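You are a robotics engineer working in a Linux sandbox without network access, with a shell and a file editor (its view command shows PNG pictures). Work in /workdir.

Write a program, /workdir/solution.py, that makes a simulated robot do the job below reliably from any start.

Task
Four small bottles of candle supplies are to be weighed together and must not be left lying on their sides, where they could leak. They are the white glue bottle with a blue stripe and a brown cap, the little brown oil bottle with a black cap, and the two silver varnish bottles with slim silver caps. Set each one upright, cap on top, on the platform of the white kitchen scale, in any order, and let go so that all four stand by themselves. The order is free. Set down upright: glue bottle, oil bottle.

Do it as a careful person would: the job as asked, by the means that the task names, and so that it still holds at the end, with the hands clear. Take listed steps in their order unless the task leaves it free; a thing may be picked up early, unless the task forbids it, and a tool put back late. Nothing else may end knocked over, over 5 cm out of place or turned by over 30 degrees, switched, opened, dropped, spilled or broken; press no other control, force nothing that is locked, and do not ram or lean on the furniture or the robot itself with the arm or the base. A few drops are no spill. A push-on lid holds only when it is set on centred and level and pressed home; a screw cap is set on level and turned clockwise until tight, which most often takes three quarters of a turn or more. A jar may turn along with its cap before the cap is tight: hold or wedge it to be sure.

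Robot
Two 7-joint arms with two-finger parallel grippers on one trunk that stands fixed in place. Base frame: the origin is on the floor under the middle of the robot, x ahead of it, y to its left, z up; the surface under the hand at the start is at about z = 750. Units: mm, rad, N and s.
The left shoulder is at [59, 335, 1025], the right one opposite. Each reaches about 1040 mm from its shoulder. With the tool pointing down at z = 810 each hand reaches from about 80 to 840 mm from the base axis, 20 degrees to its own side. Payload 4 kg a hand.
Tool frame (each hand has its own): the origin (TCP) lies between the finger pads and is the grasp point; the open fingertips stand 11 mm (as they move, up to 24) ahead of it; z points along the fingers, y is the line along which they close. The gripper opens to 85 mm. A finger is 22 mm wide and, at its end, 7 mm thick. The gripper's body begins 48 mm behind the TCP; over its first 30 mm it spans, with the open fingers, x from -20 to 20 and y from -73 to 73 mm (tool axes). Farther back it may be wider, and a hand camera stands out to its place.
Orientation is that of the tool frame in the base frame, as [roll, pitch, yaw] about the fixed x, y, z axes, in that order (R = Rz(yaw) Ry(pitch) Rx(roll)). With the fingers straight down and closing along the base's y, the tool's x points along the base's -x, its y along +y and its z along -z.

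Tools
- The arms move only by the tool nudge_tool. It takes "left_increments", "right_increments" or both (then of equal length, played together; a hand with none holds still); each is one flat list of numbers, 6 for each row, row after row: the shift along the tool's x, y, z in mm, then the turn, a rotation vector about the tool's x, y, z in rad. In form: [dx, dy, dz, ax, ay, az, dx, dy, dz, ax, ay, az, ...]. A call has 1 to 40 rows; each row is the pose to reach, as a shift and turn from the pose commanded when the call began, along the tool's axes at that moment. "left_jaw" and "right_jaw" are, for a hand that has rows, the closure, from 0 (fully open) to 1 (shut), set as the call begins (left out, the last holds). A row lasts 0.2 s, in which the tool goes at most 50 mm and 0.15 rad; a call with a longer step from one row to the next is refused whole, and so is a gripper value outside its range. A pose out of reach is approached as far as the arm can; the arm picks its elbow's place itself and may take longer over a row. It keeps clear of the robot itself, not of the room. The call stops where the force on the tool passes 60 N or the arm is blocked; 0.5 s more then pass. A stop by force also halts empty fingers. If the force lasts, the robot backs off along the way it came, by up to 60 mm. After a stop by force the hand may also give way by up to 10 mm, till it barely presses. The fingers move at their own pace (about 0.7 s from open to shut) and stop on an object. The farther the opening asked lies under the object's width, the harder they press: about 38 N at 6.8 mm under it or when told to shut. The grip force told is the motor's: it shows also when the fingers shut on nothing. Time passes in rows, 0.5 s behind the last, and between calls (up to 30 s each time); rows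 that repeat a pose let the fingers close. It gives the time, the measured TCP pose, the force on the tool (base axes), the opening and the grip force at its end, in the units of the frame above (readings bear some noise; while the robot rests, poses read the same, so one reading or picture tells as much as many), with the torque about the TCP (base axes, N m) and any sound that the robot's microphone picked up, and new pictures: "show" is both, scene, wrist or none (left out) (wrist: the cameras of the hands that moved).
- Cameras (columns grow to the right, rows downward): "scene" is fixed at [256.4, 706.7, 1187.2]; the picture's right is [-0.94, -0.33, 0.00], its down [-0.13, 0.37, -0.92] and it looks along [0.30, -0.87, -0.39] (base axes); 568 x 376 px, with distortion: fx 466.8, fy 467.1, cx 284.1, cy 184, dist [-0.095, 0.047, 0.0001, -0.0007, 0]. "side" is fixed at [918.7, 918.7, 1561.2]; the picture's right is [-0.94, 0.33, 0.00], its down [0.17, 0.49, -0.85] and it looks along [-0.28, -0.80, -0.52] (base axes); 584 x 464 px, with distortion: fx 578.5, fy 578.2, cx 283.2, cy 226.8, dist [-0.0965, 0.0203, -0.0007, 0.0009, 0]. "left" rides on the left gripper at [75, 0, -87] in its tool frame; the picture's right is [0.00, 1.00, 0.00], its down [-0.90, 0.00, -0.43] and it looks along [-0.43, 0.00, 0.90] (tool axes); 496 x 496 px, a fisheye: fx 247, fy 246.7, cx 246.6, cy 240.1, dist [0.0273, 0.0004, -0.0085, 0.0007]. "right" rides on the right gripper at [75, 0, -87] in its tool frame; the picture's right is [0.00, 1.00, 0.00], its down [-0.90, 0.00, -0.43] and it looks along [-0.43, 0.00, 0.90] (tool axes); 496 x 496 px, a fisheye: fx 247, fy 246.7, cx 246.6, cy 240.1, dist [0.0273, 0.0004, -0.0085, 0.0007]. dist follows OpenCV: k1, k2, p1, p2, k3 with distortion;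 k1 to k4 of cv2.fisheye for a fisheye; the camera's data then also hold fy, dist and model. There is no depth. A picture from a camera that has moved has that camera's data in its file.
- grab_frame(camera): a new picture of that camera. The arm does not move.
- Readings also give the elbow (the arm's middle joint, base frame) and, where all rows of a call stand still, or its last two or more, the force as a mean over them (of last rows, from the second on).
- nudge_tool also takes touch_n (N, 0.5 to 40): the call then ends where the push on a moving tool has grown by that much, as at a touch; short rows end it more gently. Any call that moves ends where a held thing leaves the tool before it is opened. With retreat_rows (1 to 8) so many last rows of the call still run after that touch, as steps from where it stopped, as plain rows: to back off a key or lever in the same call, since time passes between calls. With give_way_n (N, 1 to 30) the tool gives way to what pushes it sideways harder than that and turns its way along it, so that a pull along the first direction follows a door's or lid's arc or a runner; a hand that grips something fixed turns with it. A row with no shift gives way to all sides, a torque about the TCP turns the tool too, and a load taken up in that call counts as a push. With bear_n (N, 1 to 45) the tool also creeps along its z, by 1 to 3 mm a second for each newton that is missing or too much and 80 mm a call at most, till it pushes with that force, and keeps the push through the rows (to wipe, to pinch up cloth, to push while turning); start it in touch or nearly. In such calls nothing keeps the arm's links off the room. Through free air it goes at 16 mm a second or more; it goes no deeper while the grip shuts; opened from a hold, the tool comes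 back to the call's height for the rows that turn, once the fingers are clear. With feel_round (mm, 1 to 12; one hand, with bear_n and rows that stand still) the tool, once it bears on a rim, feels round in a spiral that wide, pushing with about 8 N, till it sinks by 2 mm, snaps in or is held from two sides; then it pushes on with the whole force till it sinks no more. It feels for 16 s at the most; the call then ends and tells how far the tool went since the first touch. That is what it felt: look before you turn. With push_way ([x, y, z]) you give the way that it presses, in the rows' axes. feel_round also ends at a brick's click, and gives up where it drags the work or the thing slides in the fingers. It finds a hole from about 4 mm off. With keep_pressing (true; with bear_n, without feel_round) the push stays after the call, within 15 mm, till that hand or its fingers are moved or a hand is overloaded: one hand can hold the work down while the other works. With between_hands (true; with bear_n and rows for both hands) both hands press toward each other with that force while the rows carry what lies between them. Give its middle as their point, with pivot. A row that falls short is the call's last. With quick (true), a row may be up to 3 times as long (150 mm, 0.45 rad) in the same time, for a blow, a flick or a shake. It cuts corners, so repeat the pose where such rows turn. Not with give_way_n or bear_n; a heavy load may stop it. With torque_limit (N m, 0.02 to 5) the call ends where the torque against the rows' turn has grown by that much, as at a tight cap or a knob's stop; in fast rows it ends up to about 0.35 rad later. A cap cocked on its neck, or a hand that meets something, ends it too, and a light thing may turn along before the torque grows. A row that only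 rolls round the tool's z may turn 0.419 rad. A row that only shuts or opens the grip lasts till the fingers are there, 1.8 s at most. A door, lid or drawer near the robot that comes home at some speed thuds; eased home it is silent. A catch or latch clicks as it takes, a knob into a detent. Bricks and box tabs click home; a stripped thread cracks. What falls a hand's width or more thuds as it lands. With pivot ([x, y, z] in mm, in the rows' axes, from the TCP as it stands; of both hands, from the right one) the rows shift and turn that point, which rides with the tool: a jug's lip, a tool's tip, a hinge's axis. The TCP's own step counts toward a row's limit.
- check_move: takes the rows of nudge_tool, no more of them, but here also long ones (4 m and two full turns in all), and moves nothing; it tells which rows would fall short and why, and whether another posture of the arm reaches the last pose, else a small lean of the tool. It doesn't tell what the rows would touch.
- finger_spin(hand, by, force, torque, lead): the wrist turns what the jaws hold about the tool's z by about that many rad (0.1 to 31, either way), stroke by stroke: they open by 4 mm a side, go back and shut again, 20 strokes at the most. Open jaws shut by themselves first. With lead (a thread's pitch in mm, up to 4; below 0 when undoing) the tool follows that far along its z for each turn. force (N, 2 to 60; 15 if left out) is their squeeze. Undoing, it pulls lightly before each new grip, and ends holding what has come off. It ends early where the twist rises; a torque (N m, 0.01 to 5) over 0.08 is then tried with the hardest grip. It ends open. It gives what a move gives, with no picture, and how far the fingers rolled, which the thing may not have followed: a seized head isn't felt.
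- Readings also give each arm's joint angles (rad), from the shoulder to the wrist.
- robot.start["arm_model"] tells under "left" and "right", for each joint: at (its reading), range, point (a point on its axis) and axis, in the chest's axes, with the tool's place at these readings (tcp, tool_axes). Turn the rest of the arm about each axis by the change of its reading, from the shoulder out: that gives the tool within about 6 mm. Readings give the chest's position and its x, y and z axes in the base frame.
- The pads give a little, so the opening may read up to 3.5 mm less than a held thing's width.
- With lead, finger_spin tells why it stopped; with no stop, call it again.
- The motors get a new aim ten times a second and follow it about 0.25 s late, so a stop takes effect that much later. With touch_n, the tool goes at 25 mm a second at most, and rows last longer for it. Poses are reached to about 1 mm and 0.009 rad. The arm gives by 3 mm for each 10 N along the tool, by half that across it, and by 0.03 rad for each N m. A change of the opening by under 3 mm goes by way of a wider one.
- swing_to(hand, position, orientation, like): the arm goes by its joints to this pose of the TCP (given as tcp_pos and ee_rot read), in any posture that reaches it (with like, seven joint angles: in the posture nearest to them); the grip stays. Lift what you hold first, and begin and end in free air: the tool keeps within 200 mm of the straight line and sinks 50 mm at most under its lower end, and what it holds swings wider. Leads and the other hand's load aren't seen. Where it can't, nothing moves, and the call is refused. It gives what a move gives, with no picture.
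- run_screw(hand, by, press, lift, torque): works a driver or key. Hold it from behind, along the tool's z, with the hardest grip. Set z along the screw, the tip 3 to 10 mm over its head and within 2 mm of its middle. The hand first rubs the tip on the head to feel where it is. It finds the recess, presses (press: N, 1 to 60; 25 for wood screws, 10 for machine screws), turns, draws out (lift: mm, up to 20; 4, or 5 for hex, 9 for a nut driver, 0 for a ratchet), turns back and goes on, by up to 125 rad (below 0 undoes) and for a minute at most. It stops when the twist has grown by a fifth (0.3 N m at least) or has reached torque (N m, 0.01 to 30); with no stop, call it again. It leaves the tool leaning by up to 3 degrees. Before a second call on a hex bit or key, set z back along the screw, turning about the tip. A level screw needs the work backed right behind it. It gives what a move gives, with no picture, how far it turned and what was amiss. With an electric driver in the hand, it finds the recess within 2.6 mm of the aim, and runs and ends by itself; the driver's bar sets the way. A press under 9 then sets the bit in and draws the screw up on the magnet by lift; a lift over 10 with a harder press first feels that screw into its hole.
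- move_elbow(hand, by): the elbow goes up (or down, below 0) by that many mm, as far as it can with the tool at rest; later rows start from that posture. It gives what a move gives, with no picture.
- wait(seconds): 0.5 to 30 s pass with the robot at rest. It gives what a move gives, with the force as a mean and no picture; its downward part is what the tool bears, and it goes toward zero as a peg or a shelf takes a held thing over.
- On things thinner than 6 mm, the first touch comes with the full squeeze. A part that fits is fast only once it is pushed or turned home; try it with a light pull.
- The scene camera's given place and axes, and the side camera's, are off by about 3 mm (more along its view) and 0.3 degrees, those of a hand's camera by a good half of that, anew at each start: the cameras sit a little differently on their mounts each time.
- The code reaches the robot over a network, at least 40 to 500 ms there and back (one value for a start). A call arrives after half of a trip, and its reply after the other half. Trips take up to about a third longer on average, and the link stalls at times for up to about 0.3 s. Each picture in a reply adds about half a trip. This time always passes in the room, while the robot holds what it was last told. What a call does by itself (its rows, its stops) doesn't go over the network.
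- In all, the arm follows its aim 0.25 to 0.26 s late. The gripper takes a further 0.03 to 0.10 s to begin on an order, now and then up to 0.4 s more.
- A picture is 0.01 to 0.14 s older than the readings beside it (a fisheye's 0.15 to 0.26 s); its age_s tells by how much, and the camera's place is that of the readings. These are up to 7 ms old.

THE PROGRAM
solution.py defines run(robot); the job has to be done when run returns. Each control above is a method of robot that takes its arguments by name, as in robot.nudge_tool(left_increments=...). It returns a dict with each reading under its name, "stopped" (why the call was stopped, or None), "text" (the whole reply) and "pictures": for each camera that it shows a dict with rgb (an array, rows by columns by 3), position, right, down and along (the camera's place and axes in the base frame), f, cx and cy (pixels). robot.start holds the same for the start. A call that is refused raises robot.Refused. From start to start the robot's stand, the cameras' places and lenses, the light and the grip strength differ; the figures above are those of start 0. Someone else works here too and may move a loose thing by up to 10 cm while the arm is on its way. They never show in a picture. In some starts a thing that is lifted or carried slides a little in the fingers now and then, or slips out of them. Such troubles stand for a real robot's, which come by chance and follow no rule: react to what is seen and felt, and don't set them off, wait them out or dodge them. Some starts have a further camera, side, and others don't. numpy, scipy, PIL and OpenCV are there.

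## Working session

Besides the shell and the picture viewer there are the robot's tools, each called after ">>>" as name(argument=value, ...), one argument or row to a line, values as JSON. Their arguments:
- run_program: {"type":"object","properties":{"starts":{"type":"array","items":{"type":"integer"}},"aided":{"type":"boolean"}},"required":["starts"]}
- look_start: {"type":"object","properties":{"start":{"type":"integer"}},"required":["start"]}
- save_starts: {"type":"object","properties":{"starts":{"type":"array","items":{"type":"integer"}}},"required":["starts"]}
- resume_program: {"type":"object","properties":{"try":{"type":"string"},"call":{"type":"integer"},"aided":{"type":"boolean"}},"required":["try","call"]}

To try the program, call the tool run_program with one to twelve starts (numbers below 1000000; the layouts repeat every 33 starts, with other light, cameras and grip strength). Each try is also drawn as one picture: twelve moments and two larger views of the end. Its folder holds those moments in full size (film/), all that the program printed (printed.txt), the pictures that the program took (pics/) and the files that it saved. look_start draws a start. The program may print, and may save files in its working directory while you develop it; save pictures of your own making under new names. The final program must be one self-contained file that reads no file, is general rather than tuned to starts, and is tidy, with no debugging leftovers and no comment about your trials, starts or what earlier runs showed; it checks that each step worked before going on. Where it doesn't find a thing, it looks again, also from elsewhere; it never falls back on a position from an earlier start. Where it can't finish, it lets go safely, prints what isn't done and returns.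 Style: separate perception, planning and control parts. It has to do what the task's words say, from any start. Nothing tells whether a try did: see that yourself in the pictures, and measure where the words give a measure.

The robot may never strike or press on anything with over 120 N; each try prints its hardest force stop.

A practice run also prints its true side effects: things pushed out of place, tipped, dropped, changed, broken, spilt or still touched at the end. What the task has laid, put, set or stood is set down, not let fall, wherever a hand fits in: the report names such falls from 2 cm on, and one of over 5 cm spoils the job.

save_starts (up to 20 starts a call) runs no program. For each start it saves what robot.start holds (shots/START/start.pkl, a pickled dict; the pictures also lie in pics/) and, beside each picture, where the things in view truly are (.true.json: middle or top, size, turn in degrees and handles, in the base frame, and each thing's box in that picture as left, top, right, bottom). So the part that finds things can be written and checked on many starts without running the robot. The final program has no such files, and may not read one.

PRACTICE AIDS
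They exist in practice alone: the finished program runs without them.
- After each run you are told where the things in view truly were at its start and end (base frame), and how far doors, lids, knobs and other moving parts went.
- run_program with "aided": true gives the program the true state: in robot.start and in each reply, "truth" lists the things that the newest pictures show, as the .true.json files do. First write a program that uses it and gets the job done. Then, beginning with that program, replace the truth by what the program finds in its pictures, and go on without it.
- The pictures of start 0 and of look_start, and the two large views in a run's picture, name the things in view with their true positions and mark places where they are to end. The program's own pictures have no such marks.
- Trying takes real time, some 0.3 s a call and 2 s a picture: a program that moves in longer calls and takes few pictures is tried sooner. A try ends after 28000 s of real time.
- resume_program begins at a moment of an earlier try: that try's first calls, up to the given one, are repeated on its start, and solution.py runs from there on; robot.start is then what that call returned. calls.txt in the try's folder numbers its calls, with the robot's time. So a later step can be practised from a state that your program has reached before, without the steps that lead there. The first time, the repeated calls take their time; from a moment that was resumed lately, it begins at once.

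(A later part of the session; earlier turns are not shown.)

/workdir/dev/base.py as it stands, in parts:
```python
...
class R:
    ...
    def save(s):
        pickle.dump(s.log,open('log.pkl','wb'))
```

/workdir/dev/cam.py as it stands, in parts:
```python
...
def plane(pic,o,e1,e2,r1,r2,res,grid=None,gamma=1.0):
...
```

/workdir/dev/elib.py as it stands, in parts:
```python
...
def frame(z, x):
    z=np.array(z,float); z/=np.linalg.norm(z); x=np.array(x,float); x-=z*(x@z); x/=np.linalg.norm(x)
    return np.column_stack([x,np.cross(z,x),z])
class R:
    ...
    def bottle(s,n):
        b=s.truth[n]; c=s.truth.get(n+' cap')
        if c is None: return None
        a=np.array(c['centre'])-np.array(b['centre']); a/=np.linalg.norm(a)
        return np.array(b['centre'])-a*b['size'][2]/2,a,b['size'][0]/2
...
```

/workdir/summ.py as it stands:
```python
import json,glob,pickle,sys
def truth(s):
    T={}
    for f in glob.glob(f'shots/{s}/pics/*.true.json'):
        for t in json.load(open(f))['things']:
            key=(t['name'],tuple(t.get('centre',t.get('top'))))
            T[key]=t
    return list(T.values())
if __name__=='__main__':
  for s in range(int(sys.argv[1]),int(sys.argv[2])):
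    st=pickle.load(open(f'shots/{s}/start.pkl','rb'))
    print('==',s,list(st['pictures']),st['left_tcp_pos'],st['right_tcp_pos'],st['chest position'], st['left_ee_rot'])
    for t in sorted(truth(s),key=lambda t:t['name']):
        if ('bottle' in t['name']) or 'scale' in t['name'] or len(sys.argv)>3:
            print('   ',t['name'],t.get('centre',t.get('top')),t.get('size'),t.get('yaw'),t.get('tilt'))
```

View /tmp/a.png

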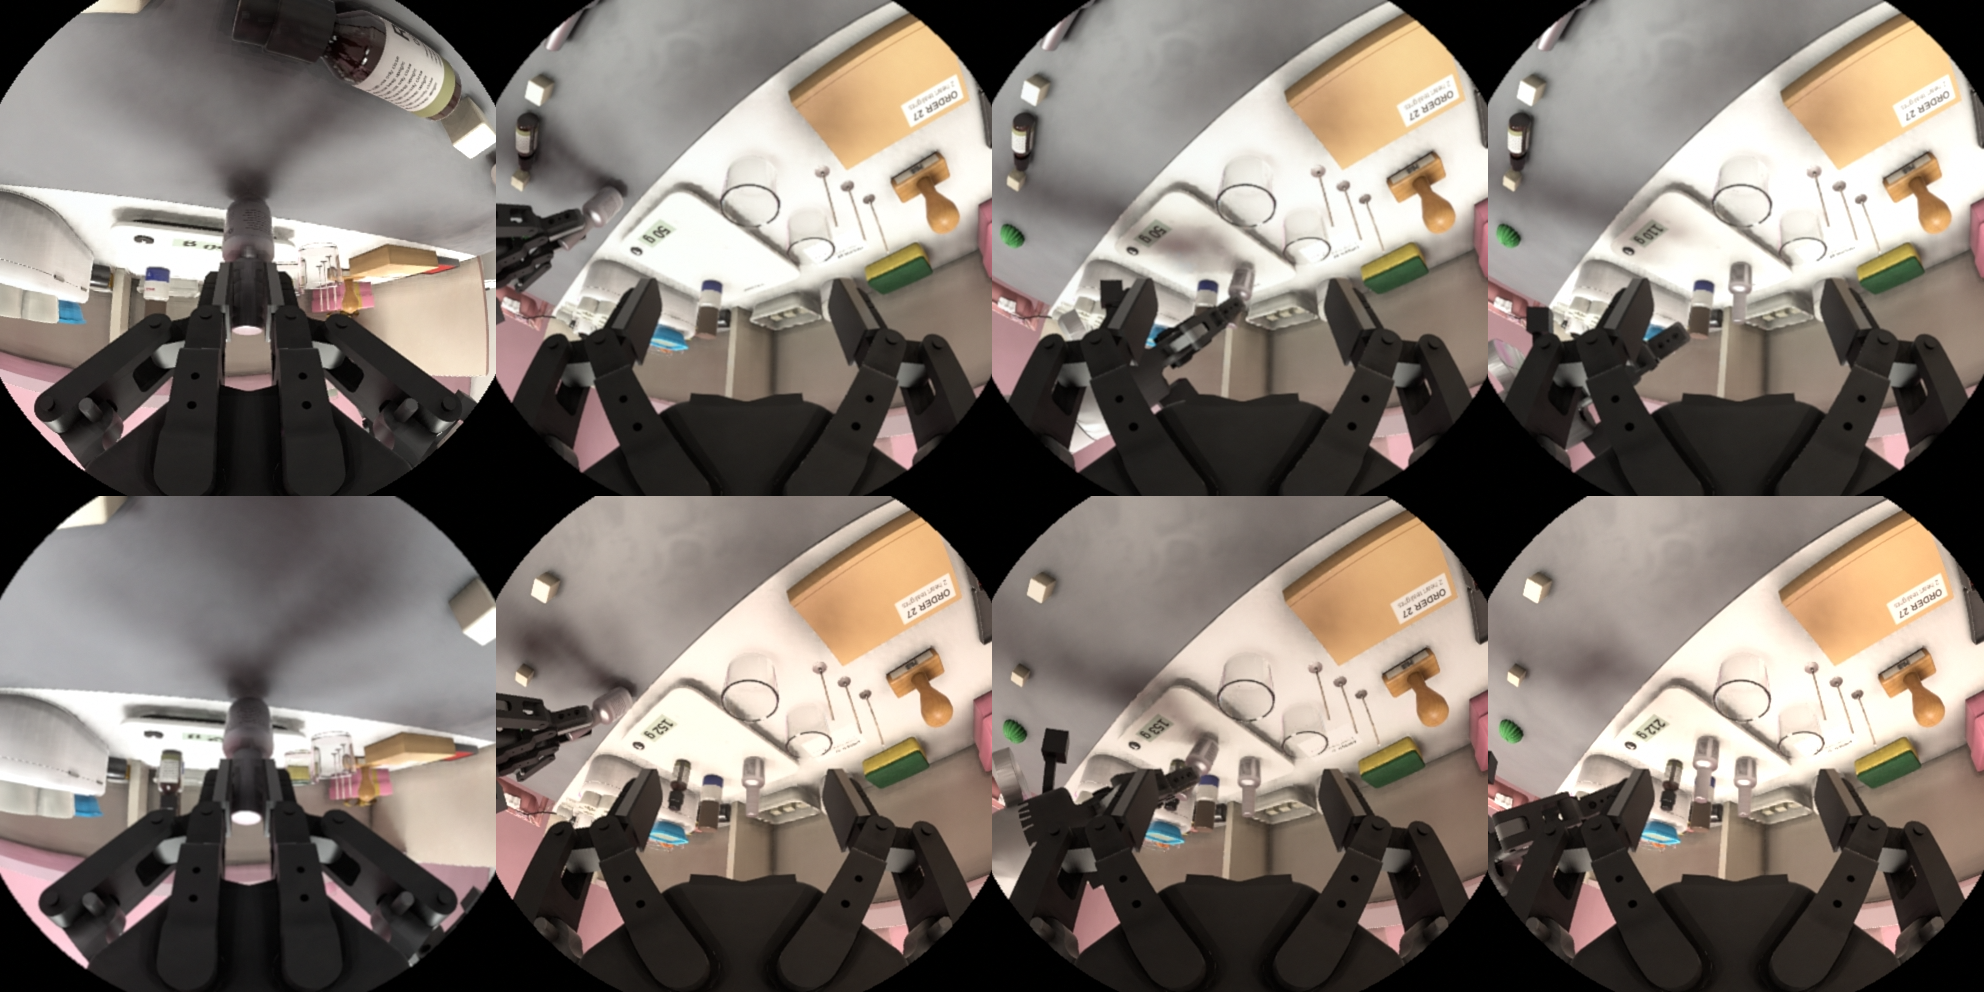

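```bash
cd /workdir; grep -h "^lift rose" runs/006_start9/printed.txt | cut -c1-140; grep -h "^turn base" runs/006_start11/printed.txt | cut -c1-100; python3 - <<'EOF'
import sys; sys.path.insert(0,'dev')
from cam import *; from base import *
from PIL import Image
L=pickle.load(open('runs/005_start3/log.pkl','rb'))
ims=[]
for n in ['wick glue bottle','rose oil bottle','base coat bottle','top coat bottle']:
    for tag,pics,r,tr in L:
        if tag=='near '+n:
            b=np.array(tr[n]['centre']); c=np.array(tr[n+' cap']['centre']); a=(c-b)/np.linalg.norm(c-b)
            f=b-a*tr[n]['size'][2]/2; pic=pics['right']; v=pic['position']-b; e=np.cross(a,v); e/=np.linalg.norm(e)
            ims.append(plane(pic,f,a,e,(-10,95),(-25,25),0.15,10,0.7))
A=np.vstack([np.hstack(ims[:2]),np.hstack(ims[2:])])
L=pickle.load(open('runs/003_start0/log.pkl','rb'))
B=np.hstack([plane(L[i][2]['pictures']['right'],[793,25,768],[1,0,0],[0,1,0],(-150,130),(-120,120),0.4,20,1.6) for i in (9,11)])
w=min(A.shape[1],B.shape[1])
Image.fromarray(np.vstack([A[:,:w],B[:,:w]])).save('/tmp/a.png')
EOF
```

```text
lift rose oil bottle t 76.7 err [-0.   0.3  1. ] 0.003 None [-0.1  1.  -0.6  1.7 -0.6  0.5  2. ] elb 1260 w 1.8 2.1 [-0.5, 0.0, 0.0] []
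turn base coat bottle t 49.8 err [-2.6  0.6  0.6] 0.006 None [ 1.   0.9  0.6  1.8  0.4 -0.3  2.3] el
```

View /tmp/a.png

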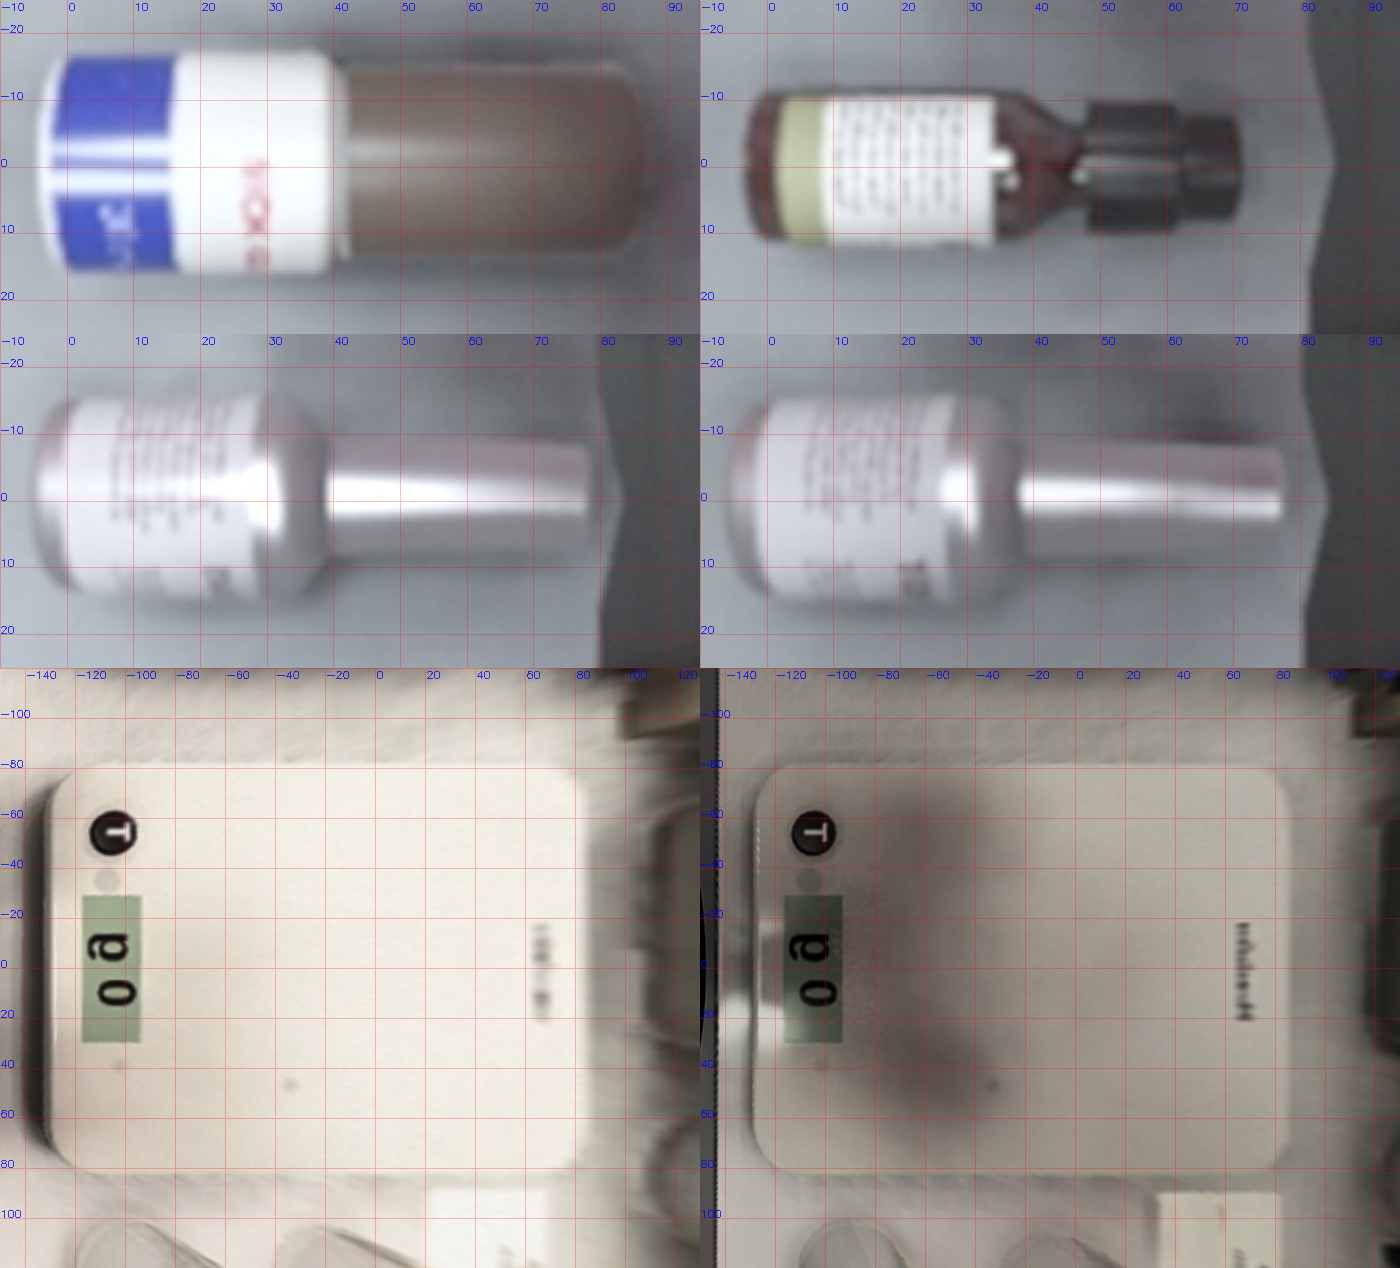

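```bash
cd /workdir; cat > dev/p1_models.py <<'EOF'
"""Stand four small bottles upright on the platform of a kitchen scale.

A lying bottle is gripped with the hand leaning over its cap, so that a quarter turn about the
fingers' closing line stands it up with the hand leaning the other way. The free hand's camera
watches from the side while the bottle is set down.

Parts: models (sizes of things), perception, planning, control and the task.
Units: mm, rad, N. Places are in the robot's base frame unless a name says otherwise.
"""
from dataclasses import dataclass, replace
from itertools import product

import cv2
import numpy as np
from scipy.spatial.transform import Rotation

# ======================================================================================
# Models
# ======================================================================================

UP = np.array([0.0, 0.0, 1.0])
DEG = np.pi / 180
TABLE_Z = 750.0
SIDE = {"right": -1, "left": 1}
OTHER = {"right": "left", "left": "right"}


def unit(v):
    return v / (np.linalg.norm(v, axis=-1, keepdims=True) + 1e-12)


def level(angle):
    """The level unit vector(s) at this angle from the base's x."""
    angle = np.asarray(angle, float)
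    return np.stack([np.cos(angle), np.sin(angle), np.zeros_like(angle)], -1)


def wrapped(angle, around=0.0):
    return (angle - around + np.pi) % (2 * np.pi) - np.pi + around


@dataclass(frozen=True)
class Kind:
    """A sort of bottle, as a body of revolution; heights are measured from its foot."""
    name: str
    count: int
    profile: tuple      # (height, radius) along the outline
    walls: tuple        # (from, to): stretches of the outline that show as clean edges
    rings: tuple        # (height, radius, facing): -1 foot's rim, 1 top's rim, 0 painted line
    bands: tuple        # (from, to): lower body, upper body and cap, for their colours
    body_top: float
    grip_height: float  # middle of the pads' contact

    def radius_at(self, height):
        return np.interp(height, *zip(*self.profile))

    @property
    def radius(self):
        return max(r for _, r in self.profile)

    @property
    def length(self):
        return self.profile[-1][0]


GLUE = Kind("glue bottle", 1,
            ((0, 15.5), (2, 16.4), (40, 16.4), (43, 14.8), (83, 14.4), (85, 13)),
            ((3, 39), (46, 81)), ((0, 15.5, -1), (18, 16.4, 0), (43, 15.2, 0), (84.5, 13.8, 1)),
            ((4, 15), (22, 38), (49, 79)), 43, 32)
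OIL = Kind("oil bottle", 1,
           ((0, 10.5), (2, 11.7), (38, 11.7), (46, 7), (49.5, 7), (50, 10.1), (64, 10.1), (64.5, 8.3), (73, 8.2)),
           ((3, 37), (39, 45), (52, 62), (66, 71)), ((0, 10.8, -1), (35, 11.7, 0), (73, 8, 1)),
           ((13, 32), (37, 45), (52, 71)), 38, 27)
VARNISH = Kind("varnish bottle", 2,
               ((0, 13), (4, 15.3), (32, 15.3), (37, 13.4), (41, 9), (78, 8.3), (79, 7.8)),
               ((5, 31), (33.5, 40), (44, 76)), ((0.5, 13.8, -1), (79, 8, 1)),
               ((6, 16), (18, 29), (46, 75)), 35, 26)
KINDS = (GLUE, OIL, VARNISH)


@dataclass
class Bottle:
    kind: Kind
    foot: np.ndarray
    axis: np.ndarray    # unit vector from foot to cap
    score: float = 0.0

    def at(self, height):
        return self.foot + height * self.axis

    @property
    def middle(self):
        return self.at(self.kind.length / 2)

    @property
    def tilt(self):
        return np.arccos(np.clip(self.axis[2], -1, 1))

    @property
    def standing(self):
        return self.tilt < 30 * DEG

    def surface(self):
        """Points all over the bottle's surface."""
        heights = np.linspace(0, self.kind.length, 12)
        across = unit(np.cross(self.axis, UP if abs(self.axis[2]) < 0.9 else level(0)))
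        turn = np.linspace(0, 2 * np.pi, 12, endpoint=False)[:, None]
        ring = np.cos(turn) * across + np.sin(turn) * np.cross(self.axis, across)
        return (self.at(heights[:, None, None]) + self.kind.radius_at(heights)[:, None, None] * ring).reshape(-1, 3)


@dataclass
class Scale:
    """The scale, by the middle of its platform; its own x points from the display to the back."""
    centre: np.ndarray
    yaw: float
    THICKNESS = 18.0
    BODY = ((-130, 85), (-82, 82))
    PLATFORM = ((-70, 70), (-73, 73))
    DISPLAY = ((-117, -93), (-29.5, 29.5))
    BUTTON = (-104.5, -54.5)
    BUTTON_RADIUS = 9.0

    def point(self, x, y, z=0.0):
        return self.centre + x * level(self.yaw) + y * level(self.yaw + np.pi / 2) + z * UP

    def beyond(self, points, box):
        """How far points lie outside a rectangle of the scale's face (below 0 inside it)."""
        offset = points - self.centre
        x, y = offset @ level(self.yaw), offset @ level(self.yaw + np.pi / 2)
        (x0, x1), (y0, y1) = box
        return np.maximum(np.maximum(x0 - x, x - x1), np.maximum(y0 - y, y - y1))

    def carries(self, bottle):
        """Whether the bottle stands with its whole foot on the platform."""
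        return bottle.standing and self.beyond(bottle.foot, self.PLATFORM) < -bottle.kind.radius


@dataclass(frozen=True)
class Pose:
    """A tool pose: from fingers down with the camera toward -x, it is rolled, pitched and yawed.

    A pitch above 0 puts the camera under the hand. The yaw counts whole turns, as the wrist does.
    """
    at: np.ndarray
    yaw: float
    pitch: float
    roll: float = 0.0

    @property
    def axes(self):
        turn = Rotation.from_euler("ZYX", [self.yaw, -self.pitch, self.roll])
        return turn.as_matrix() * [-1, 1, -1]

    @staticmethod
    def from_axes(at, axes, near_yaw):
        yaw, pitch, roll = Rotation.from_matrix(axes * [-1, 1, -1]).as_euler("ZYX")
        return Pose(np.array(at, float), wrapped(yaw, near_yaw), -pitch, roll)

    def shifted(self, by):
        return replace(self, at=self.at + by)

    def toward(self, other, share):
        mine, its = (np.array([*p.at, p.yaw, p.pitch, p.roll]) for p in (self, other))
        mixed = mine + share * (its - mine)
        return Pose(mixed[:3], *mixed[3:])

    def gap(self, other):
        """Distance and angle to another pose."""
        turn = np.linalg.norm([other.yaw - self.yaw, other.pitch - self.pitch, other.roll - self.roll])
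        return np.linalg.norm(other.at - self.at), turn

    def place(self, points):
        return self.at + points @ self.axes.T

    def carry(self, held):
        """The bottle in the base frame, given in the tool's frame."""
        return replace(held, foot=self.place(held.foot), axis=self.axes @ held.axis)

    def take(self, bottle):
        """The bottle in the tool's frame."""
        return replace(bottle, foot=(bottle.foot - self.at) @ self.axes, axis=bottle.axis @ self.axes)


FULL_OPENING = 85.0
PAD_HALF_WIDTH = 11.0
CAMERA_IN_TOOL = np.array([75.0, 0.0, -87.0])


def fingertip(opening):
    """How far the fingertips stand ahead of the TCP; they swing on 57 mm links."""
    return min(24.0, np.sqrt(57.0 ** 2 - (opening / 2 - 5) ** 2) - 32.0)


def hand_parts(opening):
    """The hand as a list of eight-cornered blocks in the tool's frame."""
    def block(near, far):
        return np.array([(x, y, z) for xs, ys, z in (near, far) for x in xs for y in ys], float)

    half, tip = opening / 2, fingertip(opening)
    pad, link = (-PAD_HALF_WIDTH, PAD_HALF_WIDTH), (-14, 14)
    finger = [block((pad, (half, half + 7), tip), (pad, (half, half + 13), tip - 8)),
              block((pad, (half, half + 13), tip - 8), (pad, (half, half + 14), tip - 38)),
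              block((link, (half + 2, half + 24), tip - 38), (link, (half + 4, half + 33), tip - 48)),
              block(((-19.5, 19.5), (half + 1, half + 15), tip - 38), ((-19.5, 19.5), (4, 20), -88)),
              block((link, (half + 14, half + 33), tip - 48), (link, (50, 70), -88))]
    body = [block(((-15, 15), (-22, 22), -48), ((-20, 20), (-42, 42), -85)),
            block(((-20, 20), (-42, 42), -85), ((-37, 37), (-37, 37), -105)),
            block(((-37, 37), (-37, 37), -105), ((-42, 42), (-42, 42), -200)),
            block(((-42, 42), (-42, 42), -200), ((-45, 45), (-45, 45), -340)),
            block(((-54, -30), (-18, 18), -85), ((-54, -30), (-18, 18), -120)),
            block(((35, 80), (-48, 48), -140), ((35, 80), (-48, 48), -170))]
    camera = np.array([(x, y, z) for x, z in ((62, -95), (88, -84), (70, -116), (98, -105)) for y in (-15, 15)], float)
    return finger + [part * [1, -1, 1] for part in finger] + body + [camera]


def block_points(corners, steps):
    """A lattice of points through an eight-cornered block."""
    t = np.linspace(0, 1, steps)
    mix = np.stack([1 - t, t], -1)
    return np.einsum("ia,jb,kc,abcd->ijkd", mix, mix, mix, corners.reshape(2, 2, 2, 3)).reshape(-1, 3)


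def hand_points(opening):
    return np.vstack([block_points(part, 4) for part in hand_parts(opening)])


EOF
cat > dev/p2_percept.py <<'EOF'
# ======================================================================================
# Perception
# ======================================================================================

FINE, COARSE = 0, 1


def lookup(image, pixels):
    """Bilinear samples of an image at pixel places of any shape; zero outside it."""
    flat = pixels.reshape(-1, 2).astype(np.float32)
    padded = np.pad(flat, ((0, -len(flat) % 1024), (0, 0))).reshape(-1, 1024, 2)
    values = cv2.remap(image, padded, None, cv2.INTER_LINEAR)
    return values.reshape(padded.shape[0] * 1024, -1)[:len(flat)].reshape(*pixels.shape[:-1], -1)


def blurred(image, sigma):
    return cv2.GaussianBlur(image, (0, 0), sigma)


class View:
    """A picture from a hand's fisheye camera, prepared for comparing models with it."""

    def __init__(self, picture, hands):
        """hands: the (pose, opening) of every hand that may be in the picture."""
        self.picture = picture
        self.position = np.asarray(picture["position"], float)
        self.axes = np.array([picture["right"], picture["down"], picture["along"]], float)
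        rgb = picture["rgb"].astype(np.float32)
        red, green, blue = cv2.split(np.log(blurred(rgb, 0.7) + 12))
        # brightness, redness and blueness: logarithms, so exposure and colour cast only add to them
        self.colour = cv2.merge([(red + green + blue) / 3, red - green, blue - (red + green) / 2])
        self.strength, self.edges = self._edge_fields()
        self.clear_to = self._hidden_from(hands)

    def _edge_fields(self):
        """Edge strength, and fine and coarse fields of edge direction (as doubled angles)."""
        colour = self.colour.copy()
        colour[..., 1:] = 2.5 * blurred(colour[..., 1:], 0.8)
        dx, dy = (cv2.Sobel(colour, cv2.CV_32F, *order, scale=1 / 8) for order in ((1, 0), (0, 1)))
        xx, yy, xy = (dx * dx).sum(-1), (dy * dy).sum(-1), (dx * dy).sum(-1)
        energy = xx + yy
        field = cv2.merge([xx - yy, 2 * xy]) / (0.6 * energy + 0.4 * blurred(energy, 2.5) + 0.03 ** 2)[..., None]
        return np.sqrt(energy), (blurred(field, 0.6), 1.3 * blurred(field, 2.2))

    def _hidden_from(self, hands):
        """For each pixel, the distance from which on a hand hides what is there."""
        rows, columns = self.strength.shape
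        v, u = np.mgrid[:rows, :columns]
        off_centre = np.hypot(u - self.picture["cx"], v - self.picture["cy"])
        clear_to = np.where(off_centre < 1.07 * self.picture["f"], 1e4, 0).astype(np.float32)
        for pose, opening in hands:
            for part in hand_parts(opening):
                points = pose.place(block_points(part, 3))
                offset = points - self.position
                ahead = unit(offset) @ self.axes[2] > 0.25
                distance = np.linalg.norm(offset.mean(0))
                if ahead.sum() >= 3 and distance > 30:
                    mask = np.zeros((rows, columns), np.uint8)
                    cv2.fillConvexPoly(mask, cv2.convexHull(self.project(points[ahead]).round().astype(np.int32)), 1)
                    clear_to[mask > 0] = np.minimum(clear_to[mask > 0], distance - 5)
        return cv2.erode(clear_to, np.ones((7, 7), np.uint8), borderValue=0)

    def project(self, points):
        local = ((points - self.position) @ self.axes.T).astype(np.float32)
        x, y, z = local[..., 0], local[..., 1], local[..., 2]
        off_axis = np.hypot(x, y) + 1e-6
        angle = np.arctan2(off_axis, z)
        k, square = [float(c) for c in self.picture["dist"]], angle * angle
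        spread = angle * (1 + square * (k[0] + square * (k[1] + square * (k[2] + square * k[3])))) / off_axis
        p = self.picture
        return np.stack([p["f"] * x * spread + p["cx"], p["fy"] * y * spread + p["cy"]], -1)

    def sees(self, points, pixels=None):
        pixels = self.project(points) if pixels is None else pixels
        return lookup(self.clear_to, pixels)[..., 0] > np.linalg.norm(points - self.position, axis=-1)

    def sample(self, image, points):
        return lookup(image, self.project(points))

    def edge_support(self, points, tangents, grain):
        """How well the picture shows edges at these points along these tangents, and which it sees."""
        pixels = self.project(points)
        step = self.project(points + tangents) - pixels
        du, dv = step[..., 0], step[..., 1]
        field = lookup(self.edges[grain], pixels)
        support = (field[..., 0] * (dv * dv - du * du) - field[..., 1] * 2 * du * dv) / (du * du + dv * dv + 1e-6)
        seen = self.sees(points, pixels)
        return support * seen, seen


def facing_axes(view, feet, axes):
    """The camera's height along each bottle, its distance from the axis, and two axes across it."""
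    to_camera = view.position - feet
    along = (to_camera * axes).sum(-1, keepdims=True)
    across = to_camera - along * axes
    near = unit(across)
    return along, np.linalg.norm(across, axis=-1, keepdims=True), near, np.cross(axes, near)


def outline_support(view, kind, feet, axes, grain):
    """Edge support at points round the outline of a bottle, for many poses of it at once."""
    along, distance, near, aside = facing_axes(view, feet, axes)
    spacing = 4.0 if grain == FINE else 8.0
    heights = np.concatenate([np.linspace(a, b, max(2, round((b - a) / spacing))) for a, b in kind.walls])
    radii = kind.radius_at(heights)
    slopes = kind.radius_at(heights + 0.5) - kind.radius_at(heights - 0.5)
    grazing = np.arccos(np.clip((radii + slopes * (along - heights)) / distance, -0.95, 0.95))
    # columns: height, radius, angle round the axis, and the tangent's axial, radial and circling parts
    groups = [(heights, radii, side * grazing, 1.0, slopes, 0.0) for side in (-1, 1)]
    arc = np.linspace(-0.9, 0.9, 5 if grain == FINE else 3)
    for height, radius, facing in kind.rings:
        groups.append((height, radius, arc + np.pi * (facing * (along - height) > 0), 0.0, 0.0, 1.0))
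    height, radius, angle, axial, radial, circling = (
        np.concatenate(column, 1)[..., None] for column in zip(*(np.broadcast_arrays(*group) for group in groups)))
    cos, sin, axes = np.cos(angle), np.sin(angle), axes[:, None]
    outward = cos * near[:, None] + sin * aside[:, None]
    onward = cos * aside[:, None] - sin * near[:, None]
    points = feet[:, None] + height * axes + radius * outward
    return view.edge_support(points, axial * axes + radial * outward + circling * onward, grain)


def outline_score(views, kind, feet, axes, grain):
    return np.mean([outline_support(view, kind, feet, axes, grain)[0].mean(1) for view in views], 0)


def climb(score, start, spread, count=300, rounds=7):
    """Maximise score(guesses, grain) by sampling ever closer round the best guesses so far."""
    random = np.random.default_rng(0)
    best, spread = np.atleast_2d(np.asarray(start, float)), np.asarray(spread, float)
    for turn in range(rounds):
        parents = best[random.integers(len(best), size=count)]
        guesses = np.vstack([best, parents + random.normal(size=parents.shape) * spread * 0.6 ** turn])
        scores = score(guesses, COARSE if turn < 2 else FINE)
        order = np.argsort(-scores)[:max(2, 16 - 3 * turn)]
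        best = guesses[order]
    return best[0], float(scores[order[0]])
EOF
cat > dev/data.py <<'EOF'
import pickle,glob,sys,numpy as np
sys.path.insert(0,'/workdir/dev')
import types
def load_solution():
    m=types.ModuleType('sol'); sys.modules['sol']=m
    src=''.join(open(f).read() for f in sorted(glob.glob('/workdir/dev/p[0-9]_*.py')))
    open('/tmp/sol_src.py','w').write(src)
    exec(compile(src,'/tmp/sol_src.py','exec'),m.__dict__); return m
S=load_solution()
from scipy.spatial.transform import Rotation as Rot
NAMES={'wick glue bottle':S.GLUE,'rose oil bottle':S.OIL,'base coat bottle':S.VARNISH,'top coat bottle':S.VARNISH}
def pose(r,h): return S.Pose.from_axes(r[h+'_tcp_pos'],Rot.from_euler('xyz',r[h+'_ee_rot']).as_matrix(),0)
def view(pics,cam,r): return S.View(pics[cam],[(pose(r,h),r[h+'_grip_width']) for h in('left','right')])
def true_bottle(tr,n):
    if n not in tr or n+' cap' not in tr: return None
    b=np.array(tr[n]['centre']); c=np.array(tr[n+' cap']['centre']); 
    if not 30<np.linalg.norm(c-b)<48: return None
    a=(c-b)/np.linalg.norm(c-b)
    return S.Bottle(NAMES[n],b-a*tr[n]['size'][2]/2,a)
def start_data(s):
    from summ import truth
    st=pickle.load(open(f'/workdir/shots/{s}/start.pkl','rb'))
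    return st,{t['name']:t for t in truth(s)}
EOF
cp summ.py dev/; cat > dev/t1.py <<'EOF'
from data import *
import cv2
from PIL import Image
L=pickle.load(open('/workdir/runs/006_start14/log.pkl','rb'))
ims=[]
for tag,cam in [('survey','right'),('hoverS base coat bottle','right'),('overS base coat bottle','right'),('overS base coat bottle','left')]:
    for t,pics,r,tr in L:
        if t==tag: break
    v=view(pics,cam,r); im=pics[cam]['rgb'].copy()
    cs,_=cv2.findContours((v.clear_to>1000).astype(np.uint8),cv2.RETR_LIST,cv2.CHAIN_APPROX_NONE); cv2.drawContours(im,cs,-1,(0,255,0),1)
    e=np.clip(np.linalg.norm(v.edges[0],axis=-1)*200,0,255).astype(np.uint8)
    ims.append(np.vstack([im,np.dstack([e]*3)]))
Image.fromarray(np.hstack(ims)).save('/tmp/a.png')
EOF
python3 dev/t1.py
```

```text
(no output)
```

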